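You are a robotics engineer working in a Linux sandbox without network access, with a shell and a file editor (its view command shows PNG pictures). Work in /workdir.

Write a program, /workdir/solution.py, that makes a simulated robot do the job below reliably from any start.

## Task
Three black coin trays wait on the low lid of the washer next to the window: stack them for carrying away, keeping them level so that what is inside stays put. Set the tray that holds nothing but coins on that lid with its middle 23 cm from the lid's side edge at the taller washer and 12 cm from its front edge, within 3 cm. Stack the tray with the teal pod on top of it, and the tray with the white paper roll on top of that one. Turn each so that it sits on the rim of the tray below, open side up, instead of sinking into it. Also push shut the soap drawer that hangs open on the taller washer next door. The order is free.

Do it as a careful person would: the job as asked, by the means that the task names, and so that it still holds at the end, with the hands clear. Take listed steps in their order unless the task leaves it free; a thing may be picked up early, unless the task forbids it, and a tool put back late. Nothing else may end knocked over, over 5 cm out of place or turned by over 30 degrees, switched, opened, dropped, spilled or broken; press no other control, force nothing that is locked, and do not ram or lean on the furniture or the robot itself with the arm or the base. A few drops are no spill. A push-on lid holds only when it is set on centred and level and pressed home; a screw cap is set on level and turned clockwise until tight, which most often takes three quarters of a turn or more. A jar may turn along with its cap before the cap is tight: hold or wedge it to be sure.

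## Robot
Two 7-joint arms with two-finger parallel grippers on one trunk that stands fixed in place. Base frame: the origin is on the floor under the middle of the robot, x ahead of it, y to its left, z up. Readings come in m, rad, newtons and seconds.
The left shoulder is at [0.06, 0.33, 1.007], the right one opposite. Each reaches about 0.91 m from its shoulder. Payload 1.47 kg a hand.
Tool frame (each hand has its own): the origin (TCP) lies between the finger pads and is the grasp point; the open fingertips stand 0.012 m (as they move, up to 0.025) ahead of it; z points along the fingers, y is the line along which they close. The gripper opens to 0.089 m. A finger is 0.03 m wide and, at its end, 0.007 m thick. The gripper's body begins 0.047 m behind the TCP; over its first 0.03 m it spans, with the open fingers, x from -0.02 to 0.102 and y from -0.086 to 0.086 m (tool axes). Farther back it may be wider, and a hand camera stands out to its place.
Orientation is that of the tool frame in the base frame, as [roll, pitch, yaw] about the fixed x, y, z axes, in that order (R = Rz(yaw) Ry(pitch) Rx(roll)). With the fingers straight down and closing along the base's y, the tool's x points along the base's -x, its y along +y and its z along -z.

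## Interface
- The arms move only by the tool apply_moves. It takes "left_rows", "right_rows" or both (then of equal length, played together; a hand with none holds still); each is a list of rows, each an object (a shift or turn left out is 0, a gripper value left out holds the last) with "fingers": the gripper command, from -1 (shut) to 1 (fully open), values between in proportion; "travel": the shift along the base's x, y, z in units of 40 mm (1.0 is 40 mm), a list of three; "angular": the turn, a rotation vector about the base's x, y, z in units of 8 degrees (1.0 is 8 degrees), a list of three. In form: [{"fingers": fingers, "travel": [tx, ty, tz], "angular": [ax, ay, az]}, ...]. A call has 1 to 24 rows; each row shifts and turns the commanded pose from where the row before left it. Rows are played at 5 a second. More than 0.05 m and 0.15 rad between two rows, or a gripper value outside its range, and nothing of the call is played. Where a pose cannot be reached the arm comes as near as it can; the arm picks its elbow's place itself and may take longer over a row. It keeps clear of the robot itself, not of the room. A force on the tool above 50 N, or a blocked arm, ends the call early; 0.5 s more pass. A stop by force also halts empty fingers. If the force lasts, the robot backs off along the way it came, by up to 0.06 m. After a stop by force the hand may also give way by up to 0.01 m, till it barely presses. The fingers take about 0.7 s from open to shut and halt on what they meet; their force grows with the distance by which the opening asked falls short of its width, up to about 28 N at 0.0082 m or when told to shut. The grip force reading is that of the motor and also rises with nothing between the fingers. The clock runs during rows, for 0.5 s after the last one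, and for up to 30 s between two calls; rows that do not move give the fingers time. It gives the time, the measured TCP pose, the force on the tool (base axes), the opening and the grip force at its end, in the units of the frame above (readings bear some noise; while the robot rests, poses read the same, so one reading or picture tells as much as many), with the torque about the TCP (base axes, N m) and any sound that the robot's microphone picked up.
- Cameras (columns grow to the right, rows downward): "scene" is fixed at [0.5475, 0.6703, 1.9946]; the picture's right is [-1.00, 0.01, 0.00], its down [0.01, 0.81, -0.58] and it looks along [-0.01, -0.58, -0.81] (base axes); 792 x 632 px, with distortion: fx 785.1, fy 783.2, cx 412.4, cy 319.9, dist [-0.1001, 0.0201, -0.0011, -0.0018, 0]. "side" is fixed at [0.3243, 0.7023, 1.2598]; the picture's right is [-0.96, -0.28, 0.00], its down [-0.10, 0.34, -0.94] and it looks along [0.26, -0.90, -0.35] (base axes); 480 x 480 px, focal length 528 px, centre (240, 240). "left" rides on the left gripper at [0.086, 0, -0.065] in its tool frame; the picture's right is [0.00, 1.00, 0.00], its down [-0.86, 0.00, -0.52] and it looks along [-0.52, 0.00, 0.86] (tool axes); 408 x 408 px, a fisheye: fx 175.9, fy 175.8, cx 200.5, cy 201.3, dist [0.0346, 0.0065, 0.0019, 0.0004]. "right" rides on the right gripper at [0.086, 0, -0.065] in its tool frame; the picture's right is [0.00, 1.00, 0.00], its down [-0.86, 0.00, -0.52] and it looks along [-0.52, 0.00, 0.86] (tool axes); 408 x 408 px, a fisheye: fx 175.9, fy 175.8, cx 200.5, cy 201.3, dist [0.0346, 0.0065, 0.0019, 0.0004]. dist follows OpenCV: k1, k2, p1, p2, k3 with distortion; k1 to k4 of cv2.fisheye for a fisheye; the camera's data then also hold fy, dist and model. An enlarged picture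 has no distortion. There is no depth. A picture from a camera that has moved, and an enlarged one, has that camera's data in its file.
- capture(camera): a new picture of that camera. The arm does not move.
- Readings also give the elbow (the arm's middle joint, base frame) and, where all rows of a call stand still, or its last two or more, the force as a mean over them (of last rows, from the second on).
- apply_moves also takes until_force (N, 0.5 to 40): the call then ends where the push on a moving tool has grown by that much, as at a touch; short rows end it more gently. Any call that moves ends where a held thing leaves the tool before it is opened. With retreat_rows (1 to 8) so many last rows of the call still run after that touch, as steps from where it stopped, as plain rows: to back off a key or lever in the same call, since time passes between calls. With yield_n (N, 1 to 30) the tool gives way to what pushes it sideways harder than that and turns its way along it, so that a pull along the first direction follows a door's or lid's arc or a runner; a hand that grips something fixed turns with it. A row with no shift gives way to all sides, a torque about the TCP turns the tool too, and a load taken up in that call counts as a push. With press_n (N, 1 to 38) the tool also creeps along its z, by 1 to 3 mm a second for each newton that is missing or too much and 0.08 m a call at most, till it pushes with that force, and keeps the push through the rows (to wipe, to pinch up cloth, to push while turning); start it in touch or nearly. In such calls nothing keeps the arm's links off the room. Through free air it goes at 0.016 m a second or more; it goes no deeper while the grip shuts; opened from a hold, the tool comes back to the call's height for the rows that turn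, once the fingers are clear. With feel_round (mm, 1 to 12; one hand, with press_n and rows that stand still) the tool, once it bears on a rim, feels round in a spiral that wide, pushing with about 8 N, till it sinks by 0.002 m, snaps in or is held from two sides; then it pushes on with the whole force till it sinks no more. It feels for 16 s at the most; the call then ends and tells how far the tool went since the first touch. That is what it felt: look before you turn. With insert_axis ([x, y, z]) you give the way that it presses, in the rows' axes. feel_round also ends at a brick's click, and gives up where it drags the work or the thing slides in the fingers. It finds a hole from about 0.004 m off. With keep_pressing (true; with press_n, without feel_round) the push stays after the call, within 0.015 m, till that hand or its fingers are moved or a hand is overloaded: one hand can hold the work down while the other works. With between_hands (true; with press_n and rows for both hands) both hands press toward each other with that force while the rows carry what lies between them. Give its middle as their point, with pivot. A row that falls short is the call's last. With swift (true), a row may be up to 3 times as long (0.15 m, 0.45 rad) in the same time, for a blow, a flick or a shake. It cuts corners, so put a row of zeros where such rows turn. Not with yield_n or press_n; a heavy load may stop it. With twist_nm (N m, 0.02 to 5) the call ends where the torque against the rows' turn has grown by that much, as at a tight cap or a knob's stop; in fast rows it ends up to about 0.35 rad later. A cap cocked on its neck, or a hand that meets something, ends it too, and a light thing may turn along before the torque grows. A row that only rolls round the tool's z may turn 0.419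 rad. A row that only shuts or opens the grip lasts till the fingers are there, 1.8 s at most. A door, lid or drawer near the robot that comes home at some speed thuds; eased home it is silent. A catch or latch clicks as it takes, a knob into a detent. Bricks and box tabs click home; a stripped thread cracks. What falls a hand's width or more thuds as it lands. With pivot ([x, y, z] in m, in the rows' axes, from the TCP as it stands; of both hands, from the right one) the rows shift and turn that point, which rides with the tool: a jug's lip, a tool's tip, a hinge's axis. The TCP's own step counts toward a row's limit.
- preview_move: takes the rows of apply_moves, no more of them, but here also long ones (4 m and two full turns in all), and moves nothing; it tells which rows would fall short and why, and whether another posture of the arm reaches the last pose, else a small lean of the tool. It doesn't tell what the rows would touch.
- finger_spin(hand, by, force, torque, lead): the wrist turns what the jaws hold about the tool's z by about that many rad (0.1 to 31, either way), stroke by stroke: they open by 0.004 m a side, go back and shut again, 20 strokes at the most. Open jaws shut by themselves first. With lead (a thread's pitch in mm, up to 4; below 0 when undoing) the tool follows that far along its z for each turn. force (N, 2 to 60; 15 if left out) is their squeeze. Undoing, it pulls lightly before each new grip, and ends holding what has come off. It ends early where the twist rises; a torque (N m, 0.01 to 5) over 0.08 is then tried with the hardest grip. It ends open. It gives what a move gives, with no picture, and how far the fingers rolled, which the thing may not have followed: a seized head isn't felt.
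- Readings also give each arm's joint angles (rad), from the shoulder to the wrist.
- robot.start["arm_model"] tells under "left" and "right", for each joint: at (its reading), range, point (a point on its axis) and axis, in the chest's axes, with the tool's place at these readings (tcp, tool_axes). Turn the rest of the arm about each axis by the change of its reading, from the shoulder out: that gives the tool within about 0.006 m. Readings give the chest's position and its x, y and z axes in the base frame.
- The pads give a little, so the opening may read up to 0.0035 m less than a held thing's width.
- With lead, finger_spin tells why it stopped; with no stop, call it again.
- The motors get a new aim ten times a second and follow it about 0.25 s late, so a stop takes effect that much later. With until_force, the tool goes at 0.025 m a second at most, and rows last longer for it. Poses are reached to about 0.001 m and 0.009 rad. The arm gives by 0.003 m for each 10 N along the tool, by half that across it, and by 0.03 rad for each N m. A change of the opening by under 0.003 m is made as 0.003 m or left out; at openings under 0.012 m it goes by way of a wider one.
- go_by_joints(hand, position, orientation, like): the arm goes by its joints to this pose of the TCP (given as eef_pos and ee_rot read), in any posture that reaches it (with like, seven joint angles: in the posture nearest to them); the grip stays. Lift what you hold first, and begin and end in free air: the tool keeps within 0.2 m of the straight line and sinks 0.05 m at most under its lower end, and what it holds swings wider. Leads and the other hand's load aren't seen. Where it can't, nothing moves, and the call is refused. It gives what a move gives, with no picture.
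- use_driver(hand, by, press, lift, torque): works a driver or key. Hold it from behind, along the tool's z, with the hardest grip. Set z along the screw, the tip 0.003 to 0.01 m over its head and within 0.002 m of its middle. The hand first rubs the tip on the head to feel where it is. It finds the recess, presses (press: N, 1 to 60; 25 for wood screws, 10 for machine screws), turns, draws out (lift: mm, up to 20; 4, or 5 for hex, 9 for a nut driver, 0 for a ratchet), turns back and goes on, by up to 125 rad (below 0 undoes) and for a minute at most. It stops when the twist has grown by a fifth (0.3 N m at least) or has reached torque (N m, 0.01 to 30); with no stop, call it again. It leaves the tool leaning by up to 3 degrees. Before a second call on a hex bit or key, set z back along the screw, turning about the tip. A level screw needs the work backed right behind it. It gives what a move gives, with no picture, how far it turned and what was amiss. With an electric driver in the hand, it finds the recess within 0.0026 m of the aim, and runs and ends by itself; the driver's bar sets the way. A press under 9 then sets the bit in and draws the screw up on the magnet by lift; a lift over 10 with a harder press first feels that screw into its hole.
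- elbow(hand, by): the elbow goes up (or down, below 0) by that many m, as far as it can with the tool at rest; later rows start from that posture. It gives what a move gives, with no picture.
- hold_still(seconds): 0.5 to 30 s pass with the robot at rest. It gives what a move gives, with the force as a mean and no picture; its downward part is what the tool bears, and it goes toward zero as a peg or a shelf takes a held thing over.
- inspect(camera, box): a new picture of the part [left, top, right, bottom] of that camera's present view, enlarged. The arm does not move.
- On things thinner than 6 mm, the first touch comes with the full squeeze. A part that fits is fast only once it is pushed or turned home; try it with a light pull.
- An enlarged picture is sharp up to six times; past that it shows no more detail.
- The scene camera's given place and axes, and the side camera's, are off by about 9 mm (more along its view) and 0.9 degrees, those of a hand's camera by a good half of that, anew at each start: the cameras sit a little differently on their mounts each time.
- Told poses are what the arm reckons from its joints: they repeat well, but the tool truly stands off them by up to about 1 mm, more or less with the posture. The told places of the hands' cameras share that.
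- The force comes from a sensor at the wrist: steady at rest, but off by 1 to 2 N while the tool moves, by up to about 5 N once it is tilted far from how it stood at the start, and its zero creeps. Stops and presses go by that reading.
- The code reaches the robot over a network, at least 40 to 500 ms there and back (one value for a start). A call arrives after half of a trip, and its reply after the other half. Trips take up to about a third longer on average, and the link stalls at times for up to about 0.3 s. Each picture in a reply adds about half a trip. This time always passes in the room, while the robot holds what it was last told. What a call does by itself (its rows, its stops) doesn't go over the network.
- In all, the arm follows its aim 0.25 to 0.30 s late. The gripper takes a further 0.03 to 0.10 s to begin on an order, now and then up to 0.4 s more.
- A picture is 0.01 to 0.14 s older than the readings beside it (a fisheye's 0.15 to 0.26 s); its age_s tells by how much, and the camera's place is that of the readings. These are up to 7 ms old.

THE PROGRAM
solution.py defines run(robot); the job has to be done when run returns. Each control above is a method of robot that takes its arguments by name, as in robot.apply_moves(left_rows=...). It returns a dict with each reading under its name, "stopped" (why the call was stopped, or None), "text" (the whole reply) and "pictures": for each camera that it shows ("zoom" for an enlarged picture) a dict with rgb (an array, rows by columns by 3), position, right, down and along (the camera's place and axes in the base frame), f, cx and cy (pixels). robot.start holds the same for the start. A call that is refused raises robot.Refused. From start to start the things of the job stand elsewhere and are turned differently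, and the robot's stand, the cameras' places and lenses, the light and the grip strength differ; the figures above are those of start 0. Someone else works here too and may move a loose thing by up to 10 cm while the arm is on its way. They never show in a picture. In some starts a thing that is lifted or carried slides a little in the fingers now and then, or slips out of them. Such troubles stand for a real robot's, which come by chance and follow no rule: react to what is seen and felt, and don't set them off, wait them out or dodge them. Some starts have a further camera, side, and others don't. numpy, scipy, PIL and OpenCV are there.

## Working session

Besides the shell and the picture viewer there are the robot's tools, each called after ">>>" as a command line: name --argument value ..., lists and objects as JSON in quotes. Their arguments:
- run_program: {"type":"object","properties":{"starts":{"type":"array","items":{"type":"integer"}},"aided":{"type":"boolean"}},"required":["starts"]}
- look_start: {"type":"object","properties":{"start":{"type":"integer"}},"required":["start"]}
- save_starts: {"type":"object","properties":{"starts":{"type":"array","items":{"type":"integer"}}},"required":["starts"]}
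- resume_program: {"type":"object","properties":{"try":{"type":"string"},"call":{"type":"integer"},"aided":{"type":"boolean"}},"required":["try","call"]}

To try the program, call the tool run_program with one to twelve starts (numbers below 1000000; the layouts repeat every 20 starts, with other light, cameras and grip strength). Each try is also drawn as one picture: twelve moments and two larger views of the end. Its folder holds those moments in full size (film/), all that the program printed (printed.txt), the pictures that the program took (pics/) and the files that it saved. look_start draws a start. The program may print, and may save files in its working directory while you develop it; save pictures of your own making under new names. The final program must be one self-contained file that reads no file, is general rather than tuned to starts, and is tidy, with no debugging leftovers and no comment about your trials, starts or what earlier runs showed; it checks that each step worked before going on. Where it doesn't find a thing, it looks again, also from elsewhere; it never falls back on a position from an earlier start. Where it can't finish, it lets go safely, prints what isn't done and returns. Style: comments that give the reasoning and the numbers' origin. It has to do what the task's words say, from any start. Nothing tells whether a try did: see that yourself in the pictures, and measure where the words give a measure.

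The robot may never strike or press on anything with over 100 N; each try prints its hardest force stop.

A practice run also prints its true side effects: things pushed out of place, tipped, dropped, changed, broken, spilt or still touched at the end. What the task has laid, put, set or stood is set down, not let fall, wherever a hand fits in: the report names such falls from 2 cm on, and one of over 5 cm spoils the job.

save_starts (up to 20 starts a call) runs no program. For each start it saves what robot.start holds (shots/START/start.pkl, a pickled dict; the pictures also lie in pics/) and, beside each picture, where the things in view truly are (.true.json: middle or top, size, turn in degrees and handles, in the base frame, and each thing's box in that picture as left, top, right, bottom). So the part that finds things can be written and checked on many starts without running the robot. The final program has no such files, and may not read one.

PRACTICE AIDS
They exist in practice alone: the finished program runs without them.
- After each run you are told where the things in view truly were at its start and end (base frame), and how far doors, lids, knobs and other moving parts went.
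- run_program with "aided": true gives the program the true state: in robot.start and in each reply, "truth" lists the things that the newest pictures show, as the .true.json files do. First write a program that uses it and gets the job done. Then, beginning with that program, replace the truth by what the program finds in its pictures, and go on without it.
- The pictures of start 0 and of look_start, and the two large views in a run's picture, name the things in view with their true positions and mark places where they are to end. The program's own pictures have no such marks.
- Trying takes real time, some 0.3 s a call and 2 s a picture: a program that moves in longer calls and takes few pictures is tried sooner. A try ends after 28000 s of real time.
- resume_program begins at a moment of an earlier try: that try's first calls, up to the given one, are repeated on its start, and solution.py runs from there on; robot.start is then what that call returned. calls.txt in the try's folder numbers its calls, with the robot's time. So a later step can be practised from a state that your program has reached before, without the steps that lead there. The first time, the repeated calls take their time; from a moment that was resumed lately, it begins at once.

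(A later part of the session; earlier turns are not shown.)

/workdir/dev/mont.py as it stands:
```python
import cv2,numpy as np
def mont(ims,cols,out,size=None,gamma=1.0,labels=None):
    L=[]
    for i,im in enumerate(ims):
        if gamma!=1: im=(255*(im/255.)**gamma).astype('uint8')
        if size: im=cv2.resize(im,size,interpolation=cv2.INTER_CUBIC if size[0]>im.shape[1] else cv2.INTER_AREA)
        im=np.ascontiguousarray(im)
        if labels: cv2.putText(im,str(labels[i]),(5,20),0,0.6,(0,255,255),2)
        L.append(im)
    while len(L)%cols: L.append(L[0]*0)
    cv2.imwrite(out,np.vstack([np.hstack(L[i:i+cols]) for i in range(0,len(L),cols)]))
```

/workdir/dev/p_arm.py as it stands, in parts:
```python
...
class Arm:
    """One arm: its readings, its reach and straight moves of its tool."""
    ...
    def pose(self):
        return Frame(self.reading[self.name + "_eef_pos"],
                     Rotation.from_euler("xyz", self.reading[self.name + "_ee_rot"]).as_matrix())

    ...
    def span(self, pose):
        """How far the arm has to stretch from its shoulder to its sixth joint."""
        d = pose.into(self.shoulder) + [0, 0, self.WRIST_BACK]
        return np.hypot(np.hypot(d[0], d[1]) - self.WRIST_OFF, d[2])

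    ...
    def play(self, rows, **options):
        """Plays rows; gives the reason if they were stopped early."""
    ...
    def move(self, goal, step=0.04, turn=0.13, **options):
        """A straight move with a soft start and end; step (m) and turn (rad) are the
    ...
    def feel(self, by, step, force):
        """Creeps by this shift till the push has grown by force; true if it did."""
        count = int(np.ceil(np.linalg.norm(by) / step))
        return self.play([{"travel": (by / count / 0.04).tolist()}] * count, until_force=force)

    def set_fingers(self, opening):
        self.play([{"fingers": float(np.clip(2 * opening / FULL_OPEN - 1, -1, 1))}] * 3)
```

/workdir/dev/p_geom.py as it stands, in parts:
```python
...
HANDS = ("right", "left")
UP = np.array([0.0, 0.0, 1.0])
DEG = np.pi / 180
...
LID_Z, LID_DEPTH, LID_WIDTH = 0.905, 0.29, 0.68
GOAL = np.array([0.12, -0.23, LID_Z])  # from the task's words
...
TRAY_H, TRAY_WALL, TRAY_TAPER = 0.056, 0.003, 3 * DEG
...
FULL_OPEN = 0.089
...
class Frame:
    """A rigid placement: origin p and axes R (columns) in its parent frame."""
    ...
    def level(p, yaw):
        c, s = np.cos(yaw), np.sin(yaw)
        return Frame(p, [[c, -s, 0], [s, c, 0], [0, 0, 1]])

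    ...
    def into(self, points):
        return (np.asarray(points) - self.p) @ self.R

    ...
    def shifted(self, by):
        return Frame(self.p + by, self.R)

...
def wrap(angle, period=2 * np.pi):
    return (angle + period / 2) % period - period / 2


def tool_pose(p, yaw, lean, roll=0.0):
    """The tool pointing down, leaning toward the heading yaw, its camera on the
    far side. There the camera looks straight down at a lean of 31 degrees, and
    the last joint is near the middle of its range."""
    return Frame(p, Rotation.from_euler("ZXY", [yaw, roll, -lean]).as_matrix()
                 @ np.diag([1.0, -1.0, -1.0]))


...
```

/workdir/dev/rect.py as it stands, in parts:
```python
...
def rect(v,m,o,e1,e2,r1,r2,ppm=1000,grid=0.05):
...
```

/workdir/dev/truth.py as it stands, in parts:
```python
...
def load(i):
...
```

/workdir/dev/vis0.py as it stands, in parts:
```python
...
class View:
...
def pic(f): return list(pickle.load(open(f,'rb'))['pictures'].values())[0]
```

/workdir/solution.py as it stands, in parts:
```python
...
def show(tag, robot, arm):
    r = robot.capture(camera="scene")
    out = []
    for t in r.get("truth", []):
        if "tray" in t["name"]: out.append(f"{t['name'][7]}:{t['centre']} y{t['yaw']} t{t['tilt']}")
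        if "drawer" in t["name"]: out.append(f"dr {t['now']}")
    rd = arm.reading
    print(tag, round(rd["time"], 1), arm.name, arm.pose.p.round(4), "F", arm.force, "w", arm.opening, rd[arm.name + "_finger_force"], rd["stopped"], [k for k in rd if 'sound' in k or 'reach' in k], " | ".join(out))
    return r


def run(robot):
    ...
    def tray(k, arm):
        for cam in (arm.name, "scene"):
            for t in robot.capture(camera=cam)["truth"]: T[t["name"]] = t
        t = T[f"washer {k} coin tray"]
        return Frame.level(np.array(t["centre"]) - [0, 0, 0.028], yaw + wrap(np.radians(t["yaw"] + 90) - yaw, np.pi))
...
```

>>> run_program --starts '[1]' --aided true

```text
start 1: the program ran to its end; ended at 142 s after 107 calls; force stops 0; side effects: none; picture: runs/006_start1/film.png
truly, at the start (base frame, m): washer 1 coin tray middle [0.691, 0.139, 0.933], turned -90.0 degrees; washer 4 lid top [0.69, -0.161, 0.905], turned -90.0 degrees; washer 2 coin tray middle [0.68, -0.17, 0.933], turned -90.0 degrees; washer 3 coin tray middle [0.68, -0.32, 0.933], turned -90.0 degrees; washer 3 soap drawer middle [0.506, 0.257, 0.794], slid to 0.1 (shut 0.0, open 0.15); washer 3 cold key middle [0.561, 0.594, 0.959], slid to -0.0 (shut 0.0, open 0.003); washer 3 warm key middle [0.561, 0.628, 0.959], slid to -0.0 (shut 0.0, open 0.003); washer 3 hot key middle [0.561, 0.662, 0.959], slid to -0.0 (shut 0.0, open 0.003); washer 3 quick key middle [0.556, 0.594, 0.927], slid to -0.0 (shut 0.0, open 0.003); washer 3 gentle key middle [0.556, 0.628, 0.927], slid to -0.0 (shut 0.0, open 0.003); washer 3 rinse key middle [0.556, 0.56, 0.927], slid to -0.0 (shut 0.0, open 0.003); washer 3 normal key middle [0.556, 0.662, 0.927], slid to -0.0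 (shut 0.0, open 0.003); washer 3 start key middle [0.557, 0.435, 0.934], slid to -0.0 (shut 0.0, open 0.003); washer 3 vault lock middle [0.59, 0.775, 0.93], turned to 0.0 degrees (shut 0.0, open 90.0); dollar coin middle [0.638, -0.154, 0.91], turned 17.0 degrees; quarter middle [0.638, -0.186, 0.91], turned -57.0 degrees
truly, at the end (base frame, m): washer 1 coin tray middle [0.671, -0.05, 0.933], turned -92.0 degrees; washer 4 lid top [0.69, -0.161, 0.905], turned -90.0 degrees; washer 2 coin tray middle [0.672, -0.05, 0.989], turned 0.0 degrees; washer 3 coin tray middle [0.681, -0.321, 0.933], turned -90.0 degrees; washer 3 soap drawer middle [0.506, 0.257, 0.794], slid to 0.1 (shut 0.0, open 0.15); dollar coin middle [0.63, -0.033, 0.91], turned -111.0 degrees; quarter middle [0.629, -0.063, 0.91], turned -110.0 degrees; quarter middle [0.658, -0.03, 0.91], turned 62.0 degrees; quarter middle [0.657, -0.065, 0.91], turned 56.0 degrees; detergent pod middle [0.672, -0.02, 0.976], turned 0.0 degrees; quarter middle [0.657, -0.064, 0.966], turned -97.0 degrees; washer 3 stop key middle [0.557, 0.385, 0.934], slid to -0.0 (shut 0.0, open 0.003); washer 3 start key middle [0.557, 0.435, 0.934], slid to -0.0 (shut 0.0, open 0.003); dollar coin middle [0.687, -0.036, 0.966], turned 54.0 degrees; dollar coin middle [0.656, -0.092, 0.966], turned 108.0 degrees; quarter middle [0.687, -0.064, 0.966], turned 20.0 degrees
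truly, parts that move: washer 3 soap drawer slides from 0 (shut) to 150 (open) mm: 100 at the start, 100 to 100 on the way, 100 at the end; washer 3 cold key slides from 0 (shut) to 3 (open) mm: -0 at the start, -0 to -0 on the way, -0 at the end; washer 3 warm key slides from 0 (shut) to 3 (open) mm: -0 at the start, -0 to -0 on the way, -0 at the end; washer 3 hot key slides from 0 (shut) to 3 (open) mm: -0 at the start, -0 to -0 on the way, -0 at the end; washer 3 quick key slides from 0 (shut) to 3 (open) mm: -0 at the start, -0 to -0 on the way, -0 at the end; washer 3 gentle key slides from 0 (shut) to 3 (open) mm: -0 at the start, -0 to -0 on the way, -0 at the end; washer 3 rinse key slides from 0 (shut) to 3 (open) mm: -0 at the start, -0 to -0 on the way, -0 at the end; washer 3 normal key slides from 0 (shut) to 3 (open) mm: -0 at the start, -0 to -0 on the way, -0 at the end
e [] 1:[0.671, -0.05, 0.933] y-92.0 t0 | 2:[0.672, -0.05, 0.989] y0.0 t0 | 3:[0.68, -0.32, 0.933] y-90.0 t0 | dr 0.1 | dr 0.0
at 101.5 right [ 0.6801 -0.3196  0.9461] F [ 0.  -0.1 -0.1] w 0.0888 0.0 None [] 1:[0.671, -0.05, 0.933] y-92.0 t0 | 2:[0.672, -0.05, 0.989] y0.0 t0 | 3:[0.68, -0.32, 0.933] y-90.0 t0 | dr 0.1 | dr 0.0
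grip 103.8 right [ 0.6801 -0.3198  0.9465] F [-0.2 -0.6 -0.1] w 0.076 26.5 None [] 1:[0.671, -0.05, 0.933] y-92.0 t0 | 2:[0.672, -0.05, 0.989] y0.0 t0 | 3:[0.68, -0.32, 0.933] y-90.0 t0 | dr 0.1 | dr 0.0
time: 106.8
left_eef_pos: [0.3599, 0.3962, 1.1994]
left_ee_rot: [3.14, -0.002, -0.002]
left_wrist_force: [0.0, 0.0, 0.0]
left_torque: [0.01, 0.01, 0.0]
left_gripper_width: 0.0888
left_finger_force: 0.0
left_joint angles: [-0.108, -0.469, -0.07, 1.806, -0.031, 1.801, -0.18]
left_elbow: [-0.026, 0.3241, 1.292]
right_eef_pos: [0.68, -0.3196, 1.0251]
right_ee_rot: [3.14, -0.438, -0.004]
right_wrist_force: [0.1, 0.0, -0.1]
right_torque: [0.0, 0.0, 0.0]
right_gripper_width: 0.0
right_finger_force: 19.2
right_joint angles: [-0.138, 0.176, 0.169, 1.819, -0.065, 0.712, 0.065]
right_elbow: [0.1631, -0.335, 1.286]
right joints allow a turn about the tool's z of: [2.967, -3.142]
chest position: [-0.0001, 0.0, 1.0071]
chest axes: [[1.0, 0.0, 0.0], [0.0, 1.0, -0.0001], [0.0, 0.0001, 1.0]]
stopped in row 7 (right hand): the held thing left the tool; the commanded pose is now the measured one
lift 106.8 right [ 0.68   -0.3196  1.0251] F [ 0.1  0.  -0.1] w 0.0 19.2 stopped in row 7 (right hand): the held thing left the tool; the commanded pose is now the measured one [] 1:[0.671, -0.05, 0.933] y-92.0 t0 | 2:[0.672, -0.05, 0.989] y0.0 t0 | 3:[0.681, -0.321, 0.933] y-90.0 t0 | dr 0.1
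over 112.0 right [ 0.6725 -0.0496  1.073 ] F [-0.1 -0.3  0.1] w 0.0 18.9 None [] 1:[0.671, -0.05, 0.933] y-92.0 t0 | 2:[0.672, -0.05, 0.989] y0.0 t0 | 3:[0.681, -0.321, 0.933] y-90.0 t0 | dr 0.1
down 118.1 right [ 0.6724 -0.0496  1.0494] F [ 0.1 -0.3  0.1] w 0.0 19.3 None [] 1:[0.671, -0.05, 0.933] y-92.0 t0 | 2:[0.672, -0.05, 0.989] y0.0 t0 | 3:[0.681, -0.321, 0.933] y-90.0 t0 | dr 0.1
open 120.4 right [ 0.6724 -0.0494  1.0496] F [-0.1 -0.3  0. ] w 0.0883 0.1 None [] 1:[0.671, -0.05, 0.933] y-92.0 t0 | 2:[0.672, -0.05, 0.989] y0.0 t0 | 3:[0.681, -0.321, 0.933] y-90.0 t0 | dr 0.1
away 126.3 right [ 0.4704 -0.0497  1.1597] F [ 0.  -0.3  0. ] w 0.0883 0.1 None [] 1:[0.671, -0.05, 0.933] y-92.0 t0 | 2:[0.672, -0.05, 0.989] y0.0 t0 | 3:[0.681, -0.321, 0.933] y-90.0 t0 | dr 0.1
```

```bash
cd /workdir; grep -v "^left_\|^right_\|^chest\|^right joints\|^left joints" runs/006_start1/printed.txt | cut -c1-260 | head -32; python3 -c "
import sys; sys.path.insert(0,'dev')
from mont import *
import pickle
d='runs/006_start1/'
names=[a+str(k) for k in (1,2) for a in ('pre','at','lift','over','back')]+['pre3','grip3','lift3','dr0','dr1']
ims=[list(pickle.load(open(d+n+'.pkl','rb'))['pictures'].values())[0]['rgb'][:,:,::-1] for n in names]
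mont(ims,5,'dev/m1.png',labels=names)
"
```

```text
right [0.311, -0.504, -0.33, 1.799, -0.164, 1.824, -0.023]
left [-0.108, -0.469, -0.07, 1.806, -0.031, 1.801, -0.18]
plan 1 right 25 0.6258149020274972
pre 25.3 right [0.6574 0.0987 1.0288] F [-0.1 -0.3  0. ] w 0.0259 0.0 None [] 1:[0.691, 0.139, 0.933] y-90.0 t0 | 2:[0.68, -0.17, 0.933] y-90.0 t0 | 3:[0.68, -0.32, 0.933] y-90.0 t0 | dr 0.1
at 29.6 right [0.6909 0.1028 0.9578] F [ 0.2 -0.1  0.2] w 0.0259 0.2 None [] 1:[0.691, 0.139, 0.933] y-90.0 t0 | 2:[0.68, -0.17, 0.933] y-90.0 t0 | 3:[0.68, -0.32, 0.933] y-90.0 t0 | dr 0.1
grip 32.0 right [0.6909 0.1028 0.9577] F [ 0.3 -0.1  0.2] w 0.0029 23.1 None [] 1:[0.691, 0.14, 0.935] y-90.0 t3 | 2:[0.68, -0.17, 0.933] y-90.0 t0 | 3:[0.68, -0.32, 0.933] y-90.0 t0 | dr 0.1
lift 34.6 right [0.6908 0.1025 0.9724] F [-0.1 -0.3 -1. ] w 0.0029 22.5 None [] 1:[0.691, 0.14, 0.95] y-90.0 t3 | 2:[0.68, -0.17, 0.933] y-90.0 t0 | 3:[0.68, -0.32, 0.933] y-90.0 t0 | dr 0.1
over 38.9 right [ 0.6695 -0.0861  0.9723] F [ 0.  -0.1 -0.9] w 0.0029 23.2 None [] 1:[0.67, -0.048, 0.945] y-90.0 t5 | 2:[0.68, -0.17, 0.933] y-90.0 t0 | 3:[0.68, -0.32, 0.933] y-90.0 t0 | dr 0.1
down 42.3 right [ 0.6699 -0.0865  0.966 ] F [-0.4 -0.2  0.5] w 0.0029 23.3 stopped in row 10 (right hand): the force on the tool changed by as much as was asked; the commanded pose now lies on the row's line, as far along as the tool got [] 1:[0.67, -0.048, 0.
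time: 42.3
stopped in row 10 (right hand): the force on the tool changed by as much as was asked; the commanded pose now lies on the row's line, as far along as the tool got
open 44.2 right [ 0.6699 -0.0865  0.966 ] F [-0.1 -0.4 -0.1] w 0.0259 0.1 None [] 1:[0.671, -0.05, 0.933] y-92.0 t0 | 2:[0.68, -0.17, 0.933] y-90.0 t0 | 3:[0.68, -0.32, 0.933] y-90.0 t0 | dr 0.1
away 50.2 right [ 0.4699 -0.0502  1.16  ] F [ 0.1 -0.3  0.1] w 0.0259 0.1 None [] 1:[0.671, -0.05, 0.933] y-92.0 t0 | 2:[0.68, -0.17, 0.933] y-90.0 t0 | 3:[0.68, -0.32, 0.933] y-90.0 t0 | dr 0.1
plan 2 right 25 0.6051371981086325
pre 58.8 right [ 0.6466 -0.1696  1.0191] F [ 0.  -0.4 -0.3] w 0.0888 0.1 None [] 1:[0.671, -0.05, 0.933] y-92.0 t0 | 2:[0.68, -0.17, 0.933] y-90.0 t0 | 3:[0.68, -0.32, 0.933] y-90.0 t0 | dr 0.1
at 62.9 right [ 0.6802 -0.1702  0.9459] F [ 0.1 -0.3  0.2] w 0.0888 0.1 None [] 1:[0.671, -0.05, 0.933] y-92.0 t0 | 2:[0.68, -0.17, 0.933] y-90.0 t0 | 3:[0.68, -0.32, 0.933] y-90.0 t0 | dr 0.1
grip 65.4 right [ 0.6803 -0.1703  0.9463] F [ 0.1 -0.1  2.3] w 0.076 26.0 None [] 1:[0.671, -0.05, 0.933] y-92.0 t0 | 2:[0.68, -0.17, 0.933] y-90.0 t0 | 3:[0.68, -0.32, 0.933] y-90.0 t0 | dr 0.1
lift 68.7 right [ 0.6797 -0.1704  1.0159] F [-0.1 -0.2 -1.5] w 0.076 25.8 None [] 1:[0.671, -0.05, 0.933] y-92.0 t0 | 2:[0.68, -0.171, 1.003] y-90.0 t0 | 3:[0.68, -0.32, 0.933] y-90.0 t0 | dr 0.1
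over 74.2 right [ 0.6717 -0.0497  1.0171] F [-0.2  0.3 -1. ] w 0.076 25.5 None [] 1:[0.671, -0.05, 0.933] y-92.0 t0 | 2:[0.672, -0.05, 1.004] y0.0 t0 | 3:[0.68, -0.32, 0.933] y-90.0 t0 | dr 0.1
down 79.2 right [ 0.6719 -0.0495  1.0023] F [-0.1  0.3  0. ] w 0.076 26.3 stopped in row 18 (right hand): the force on the tool changed by as much as was asked; the commanded pose now lies on the row's line, as far along as the tool got [] 1:[0.671, -0.05, 0.9
open 81.2 right [ 0.6719 -0.0495  1.0023] F [0.  0.  0.4] w 0.0888 0.1 None [] 1:[0.671, -0.05, 0.933] y-92.0 t0 | 2:[0.672, -0.05, 0.989] y0.0 t0 | 3:[0.68, -0.32, 0.933] y-90.0 t0 | dr 0.1
away 88.7 right [ 0.4694 -0.0498  1.1606] F [ 0.1 -0.3 -0.3] w 0.0888 0.0 None [] 1:[0.671, -0.05, 0.933] y-92.0 t0 | 2:[0.672, -0.05, 0.989] y0.0 t0 | 3:[0.68, -0.32, 0.933] y-90.0 t0 | dr 0.1
plan 3 right 25 0.5747646728570658
pre 97.5 right [ 0.6462 -0.3202  1.0184] F [ 0.  -0.3  0.1] w 0.0888 0.1 None [] 1:[0.671, -0.05, 0.933] y-92.0 t0 | 2:[0.672, -0.05, 0.989] y0.0 t0 | 3:[0.68, -0.32, 0.933] y-90.0 t0 | dr 0.1 | dr 0.0
at 101.5 right [ 0.6801 -0.3196  0.9461] F [ 0.  -0.1 -0.1] w 0.0888 0.0 None [] 1:[0.671, -0.05, 0.933] y-92.0 t0 | 2:[0.672, -0.05, 0.989] y0.0 t0 | 3:[0.68, -0.32, 0.933] y-90.0 t0 | dr 0.1 | dr 0.0
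grip 103.8 right [ 0.6801 -0.3198  0.9465] F [-0.2 -0.6 -0.1] w 0.076 26.5 None [] 1:[0.671, -0.05, 0.933] y-92.0 t0 | 2:[0.672, -0.05, 0.989] y0.0 t0 | 3:[0.68, -0.32, 0.933] y-90.0 t0 | dr 0.1 | dr 0.0
time: 106.8
stopped in row 7 (right hand): the held thing left the tool; the commanded pose is now the measured one
lift 106.8 right [ 0.68   -0.3196  1.0251] F [ 0.1  0.  -0.1] w 0.0 19.2 stopped in row 7 (right hand): the held thing left the tool; the commanded pose is now the measured one [] 1:[0.671, -0.05, 0.933] y-92.0 t0 | 2:[0.672, -0.05, 0.989] y0.0 t0 | 3:[0.681, 
over 112.0 right [ 0.6725 -0.0496  1.073 ] F [-0.1 -0.3  0.1] w 0.0 18.9 None [] 1:[0.671, -0.05, 0.933] y-92.0 t0 | 2:[0.672, -0.05, 0.989] y0.0 t0 | 3:[0.681, -0.321, 0.933] y-90.0 t0 | dr 0.1
down 118.1 right [ 0.6724 -0.0496  1.0494] F [ 0.1 -0.3  0.1] w 0.0 19.3 None [] 1:[0.671, -0.05, 0.933] y-92.0 t0 | 2:[0.672, -0.05, 0.989] y0.0 t0 | 3:[0.681, -0.321, 0.933] y-90.0 t0 | dr 0.1
open 120.4 right [ 0.6724 -0.0494  1.0496] F [-0.1 -0.3  0. ] w 0.0883 0.1 None [] 1:[0.671, -0.05, 0.933] y-92.0 t0 | 2:[0.672, -0.05, 0.989] y0.0 t0 | 3:[0.681, -0.321, 0.933] y-90.0 t0 | dr 0.1
```

View /workdir/dev/m1.png

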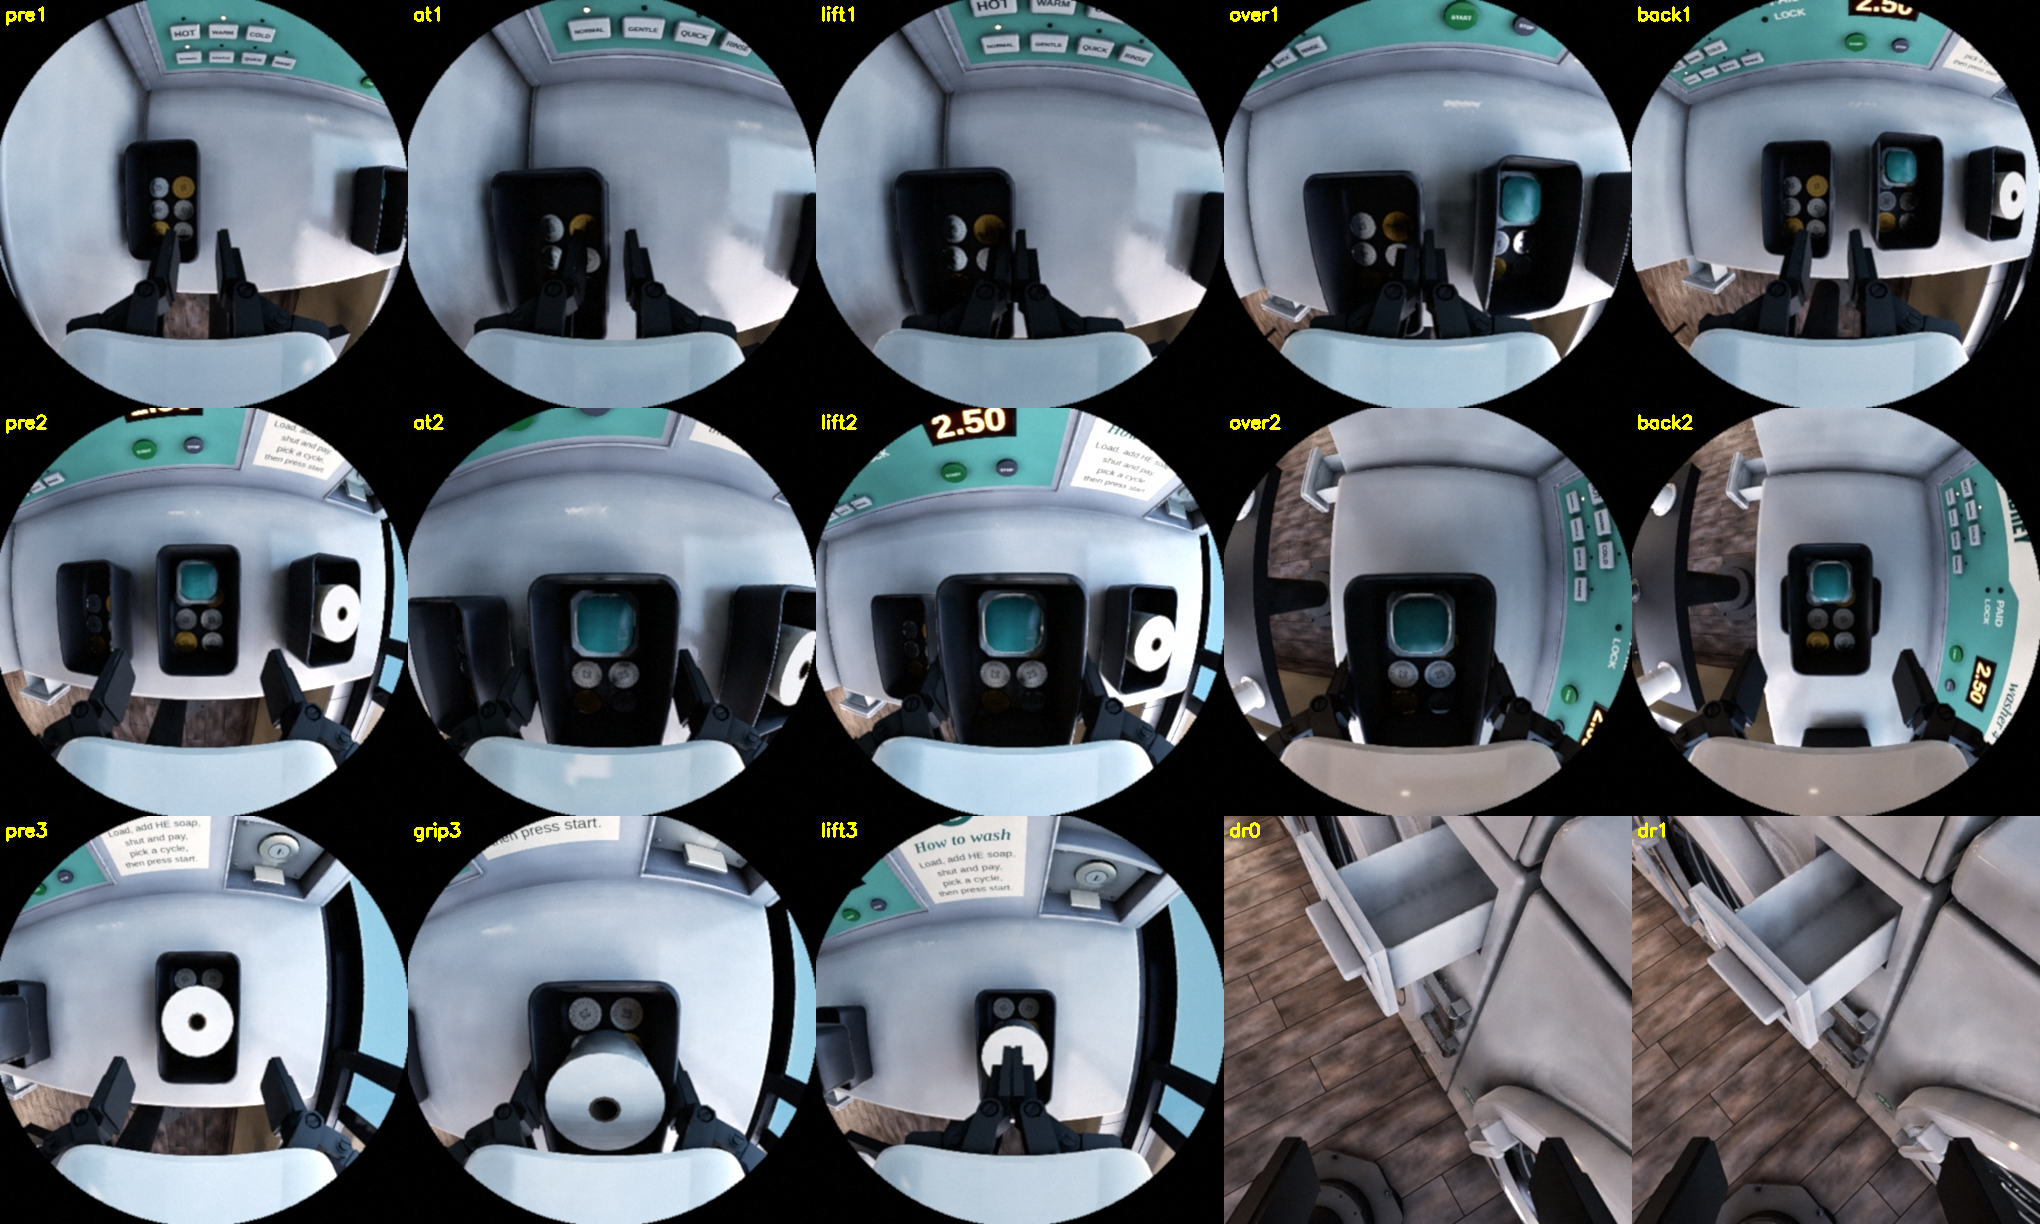

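```bash
cd /workdir; cat > dev/rect4.py <<'E'
import sys; sys.path.insert(0,'dev')
from rect import *
m=np.load('dev/m1.npy')
A=View(pic('runs/006_start1/dr0.pkl')); B=View(pic('runs/006_start1/dr1.pkl')); C=View(pic('runs/004_start1/v7_z0.pkl'))
print(A.p,B.p,C.p)
ims=[]
for v in (A,B):
    ims+=[rect(v,m,[0.55,0.18,0.855],[1,0,0],[0,-1,0],(-0.18,0.06),(-0.2,0.04),2000,0.02),rect(v,m,[0.55,0.18,0.816],[1,0,0],[0,-1,0],(-0.18,0.06),(-0.2,0.04),2000,0.02),
          rect(v,m,[0.55,0.18+0.03,0],[1,0,0],[0,0,-1],(-0.18,0.06),(-0.92,-0.68),2000,0.02)]
for i in (3,4,12):
    from truth import load
    s,T=load(i); h=T['washer 3 soap drawer']; ex=-np.array(h['axis']); ex/=np.linalg.norm(ex); ey=np.cross([0,0,1],ex)
    ims.append(rect(View(s['pictures']['side']),np.zeros(6),np.array(h['handles'][0])*[1,1,0]+0.012*ex,-ey,[0,0,-1],(-0.12,0.12),(-0.92,-0.68),2000,0.02))
mont([i[:478,:478] for i in ims],3,'dev/m1.png')
E
python3 dev/rect4.py; tail -3 runs/006_start1/calls.txt
```

```text
[0.4079 0.0731 1.0079] [0.3918 0.1126 1.008 ] [0.4215 0.0338 1.2031]
105 139.7 s inspect
106 140.8 s apply_moves
107 141.8 s apply_moves
```

View /workdir/dev/m1.png

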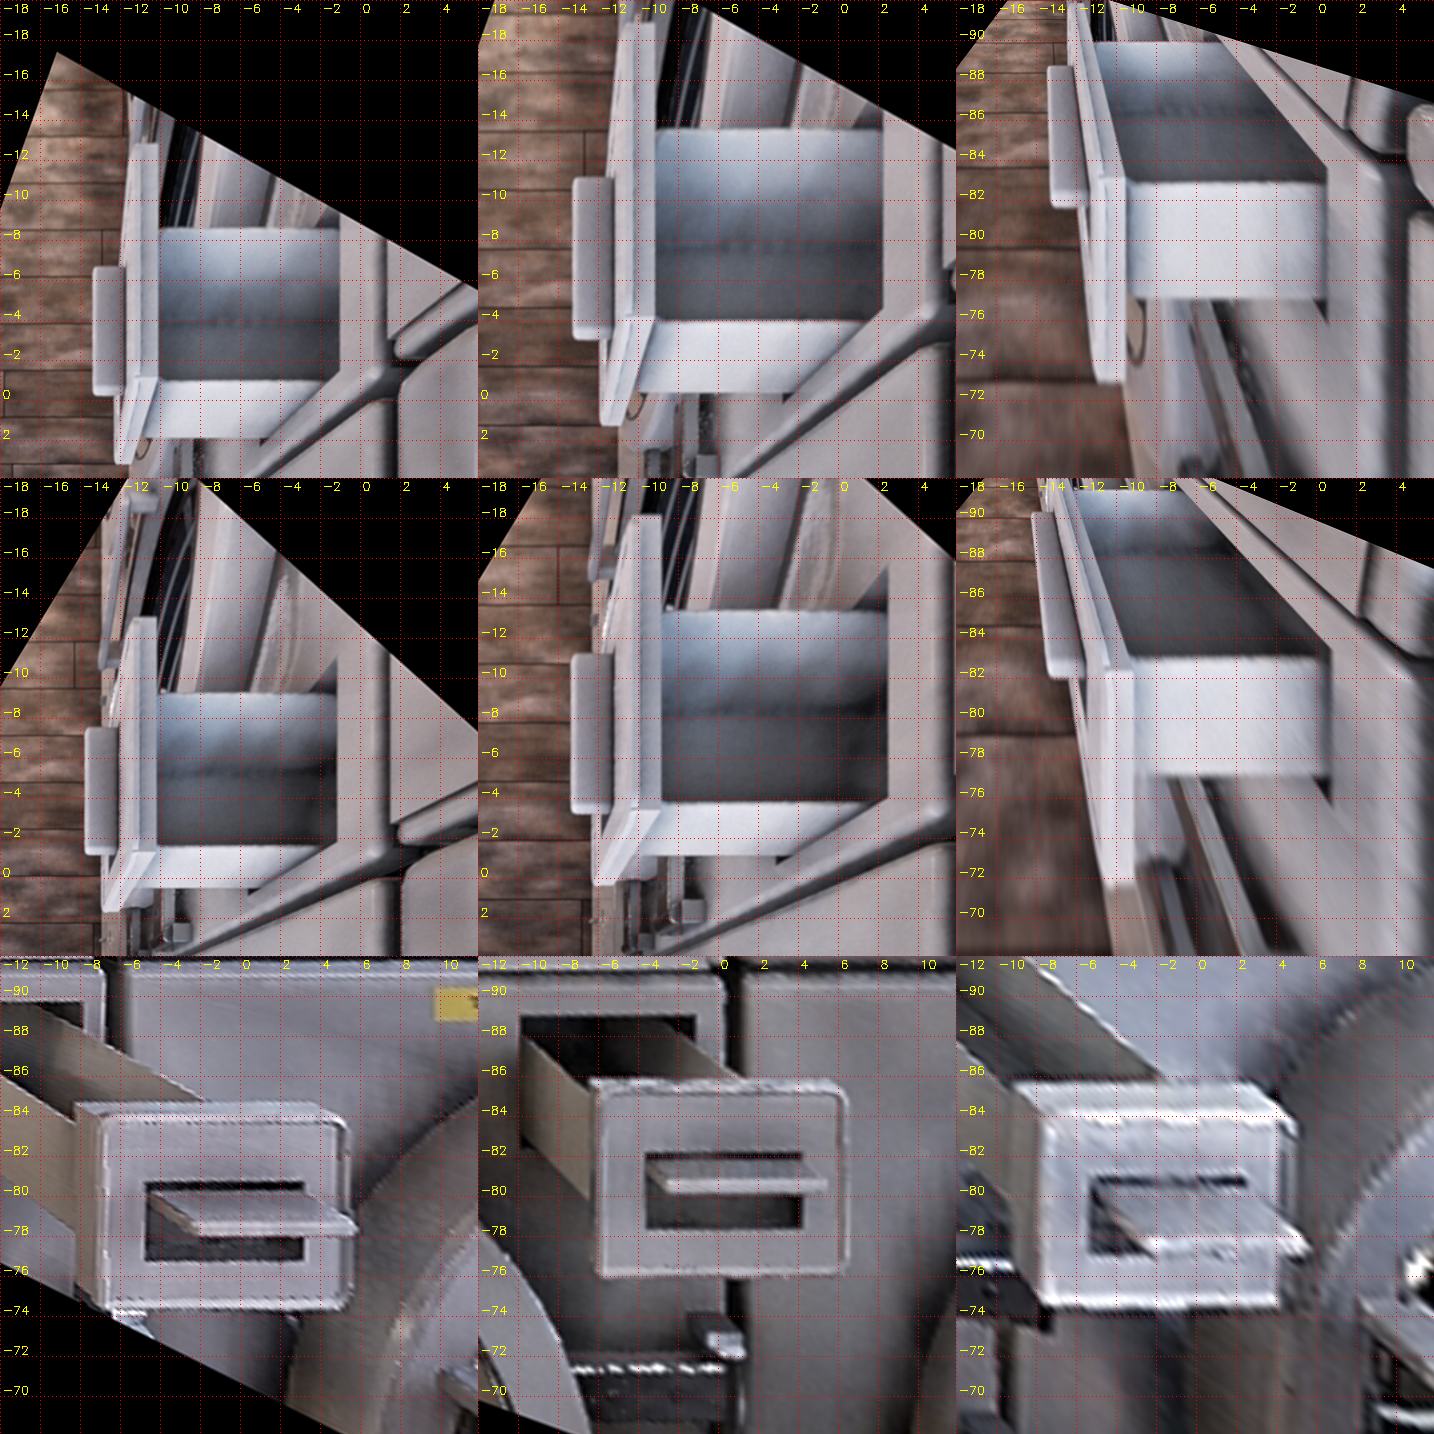

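```bash
cd /workdir; cat > dev/t1.py <<'E'

LOG = open("log.txt", "w")
def log(*a): print(*a, file=LOG, flush=True)
def show(tag, robot, arm):
    rd = arm.reading
    out = []
    for t in rd.get("truth", []):
        if "tray" in t["name"]: out.append(f"{t['name'][7]}:{t['centre']} y{t['yaw']} t{t['tilt']}")
        if "3 soap" in t["name"]: out.append(f"dr {t['now']}")
    log(tag, round(rd["time"], 1), arm.name, arm.pose.p.round(4), "F", arm.force, "w", arm.opening, (rd["stopped"] or "")[:60], [l for l in rd["text"].split("\n") if any(w in l for w in ('sound', 'reach', 'heard', 'click', 'thud'))], " | ".join(out))


def run(robot):
    import pickle
    T = {t["name"]: t for t in robot.start["truth"]}
    lid = T["washer 4 lid"]; yaw = np.radians(lid["yaw"] + 90)
    W = Frame.level([0, 0, 0], yaw); W.p = np.array([*lid["top"][:2], 0]) + W.R @ [-0.14, 0.341, 0]
    arms = {h: Arm(robot, h) for h in HANDS}
    park = {"right": tool_pose([0.32, -0.38, 1.2], 0, 0), "left": tool_pose([0.30, 0.60, 1.2], 0.6, 0)}
    for h, a in arms.items():
        q7 = a.reading[h + "_joint angles"][6]
        half = np.pi / 2 * np.sign(q7 * a.last_joint_sense)
        a.move(tool_pose(a.pose.p, np.pi + half, 0))
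        a.move(park[h]); show("park", robot, a)
    def tray(k, arm):
        for t in robot.capture(camera=arm.name)["truth"]: T[t["name"]] = t
        t = T[f"washer {k} coin tray"]
        return Frame.level(np.array(t["centre"]) - [0, 0, 0.028], yaw + wrap(np.radians(t["yaw"] + 90) - yaw, np.pi))
    n = [0]
    def snap(name, arm):
        n[0] += 1
        r = robot.capture(camera=arm.name); r["state"] = arm.reading; r["hand"] = arm.name; pickle.dump(r, open(f"{n[0]:02d}_{name}.pkl", "wb"))
    def one(k):
        arm = arms["right"]
        arm.move(tool_pose(W.out([-0.03, -0.28, 1.15]), yaw, 30 * DEG)); snap("look", arm); show("look", robot, arm)
        t = tray(k, arm)
        goal = Frame.level(W.out(GOAL) + [0, 0, TRAY_H * (k - 1)], yaw + (np.pi / 2 if k == 2 else 0))
        if k > 1: goal.p[:2] = tray(k - 1, arm).p[:2]
        best = None
        for h in (HANDS if k == 1 else ["right"]):
            for lean in (25, 30, 35, 40, 45):
                g = tool_pose([0, -0.0365, TRAY_H - 0.004], 0, lean * DEG) if k == 1 else tool_pose([0, 0, TRAY_H - (0.015 if lean <= 35 else 0.008)], 0, lean * DEG)
                s = max(arms[h].span((x @ g).shifted(UP * 0.02)) for x in (t, goal))
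                if s < 0.637 and best is None: best = (h, g, lean, s)
        h, g, lean, s = best
        if h == "left": arm.move(park["right"])
        arm = arms[h]; log("plan", k, h, lean, s)
        w = 0.026 if k == 1 else FULL_OPEN
        arm.set_fingers(w)
        pre = (t @ g) @ Frame([0, 0, -0.08], np.eye(3))
        arm.move(tool_pose(W.out([-0.08, min(-0.15, W.into(t.p)[1]), 1.15]), yaw, lean * DEG))
        arm.move(pre); show("pre", robot, arm)
        for _ in range(3):
            t2 = tray(k, arm); moved = np.linalg.norm(t2.p - t.p); t = t2
            if moved < 0.002: break
            log("MOVED", moved); arm.move((t @ g) @ Frame([0, 0, -0.08], np.eye(3)))
        snap(f"pre{k}", arm)
        arm.move(t @ g, step=0.015); show("at", robot, arm)
        arm.set_fingers(-1); show("grip", robot, arm); snap(f"grip{k}", arm)
        z = goal.p[2] - LID_Z + 0.015
        lost = arm.move(arm.pose.shifted(UP * z), step=0.015)
        show("lift", robot, arm); snap(f"lift{k}", arm)
        if not lost:
            lost = arm.move((goal @ g).shifted(UP * 0.015), step=0.02, turn=0.1)
            show("over", robot, arm); snap(f"over{k}", arm)
        if not lost:
            arm.feel(-UP * 0.023, 0.001, 3); show("down", robot, arm)
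        if lost: arm.move(arm.pose.shifted(UP * 0.03))
        arm.set_fingers(w); show("open", robot, arm)
        arm.move(arm.pose @ Frame([0, 0, -0.08], np.eye(3)), step=0.02); snap(f"back{k}", arm)
        arm.move(tool_pose(W.out([-0.08, -0.23, 1.16]), yaw, 30 * DEG)); show("away", robot, arm)
        if h == "left": arm.move(park[h])
        return not lost
    for k in (1, 2, 3):
        for _ in range(3):
            if one(k): break
    arm = arms["right"]
    arm.move(tool_pose(W.out([-0.12, -0.25, 1.1]), yaw, 50 * DEG)); snap("final", arm)
    arm.set_fingers(-1)
    head = yaw + 45 * DEG
    arm.move(tool_pose(W.out([-0.21, -0.05, 1.0]), head, 45 * DEG)); show("d0", robot, arm)
    arm.move(tool_pose(W.out([-0.21, 0.06, 0.814]), head, 45 * DEG)); show("d1", robot, arm); snap("dr", arm)
    for i in range(40):
        x = W.into(arm.pose.p)[0]
        s = arm.feel(W.R[:, 0] * (0.02 if x < -0.09 else 0.004), 0.004 if x < -0.09 else 0.001, 25); show("push %.4f %.1f" % (W.into(arm.pose.p)[0], arm.force @ W.R[:, 0]), robot, arm)
        if abs(arm.force @ W.R[:, 0]) > 30: break
    snap("dr2", arm)
    arm.move(arm.pose.shifted(-W.R[:, 0] * 0.08)); snap("dr3", arm); arm.play([{}] * 3); show("dback", robot, arm)
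    arm.move(tool_pose(W.out([-0.21, -0.05, 1.0]), head, 45 * DEG))
    arm.move(park["right"])
E
cat dev/p_geom.py dev/p_arm.py dev/t1.py > solution.py
```

```text
(no output)
```

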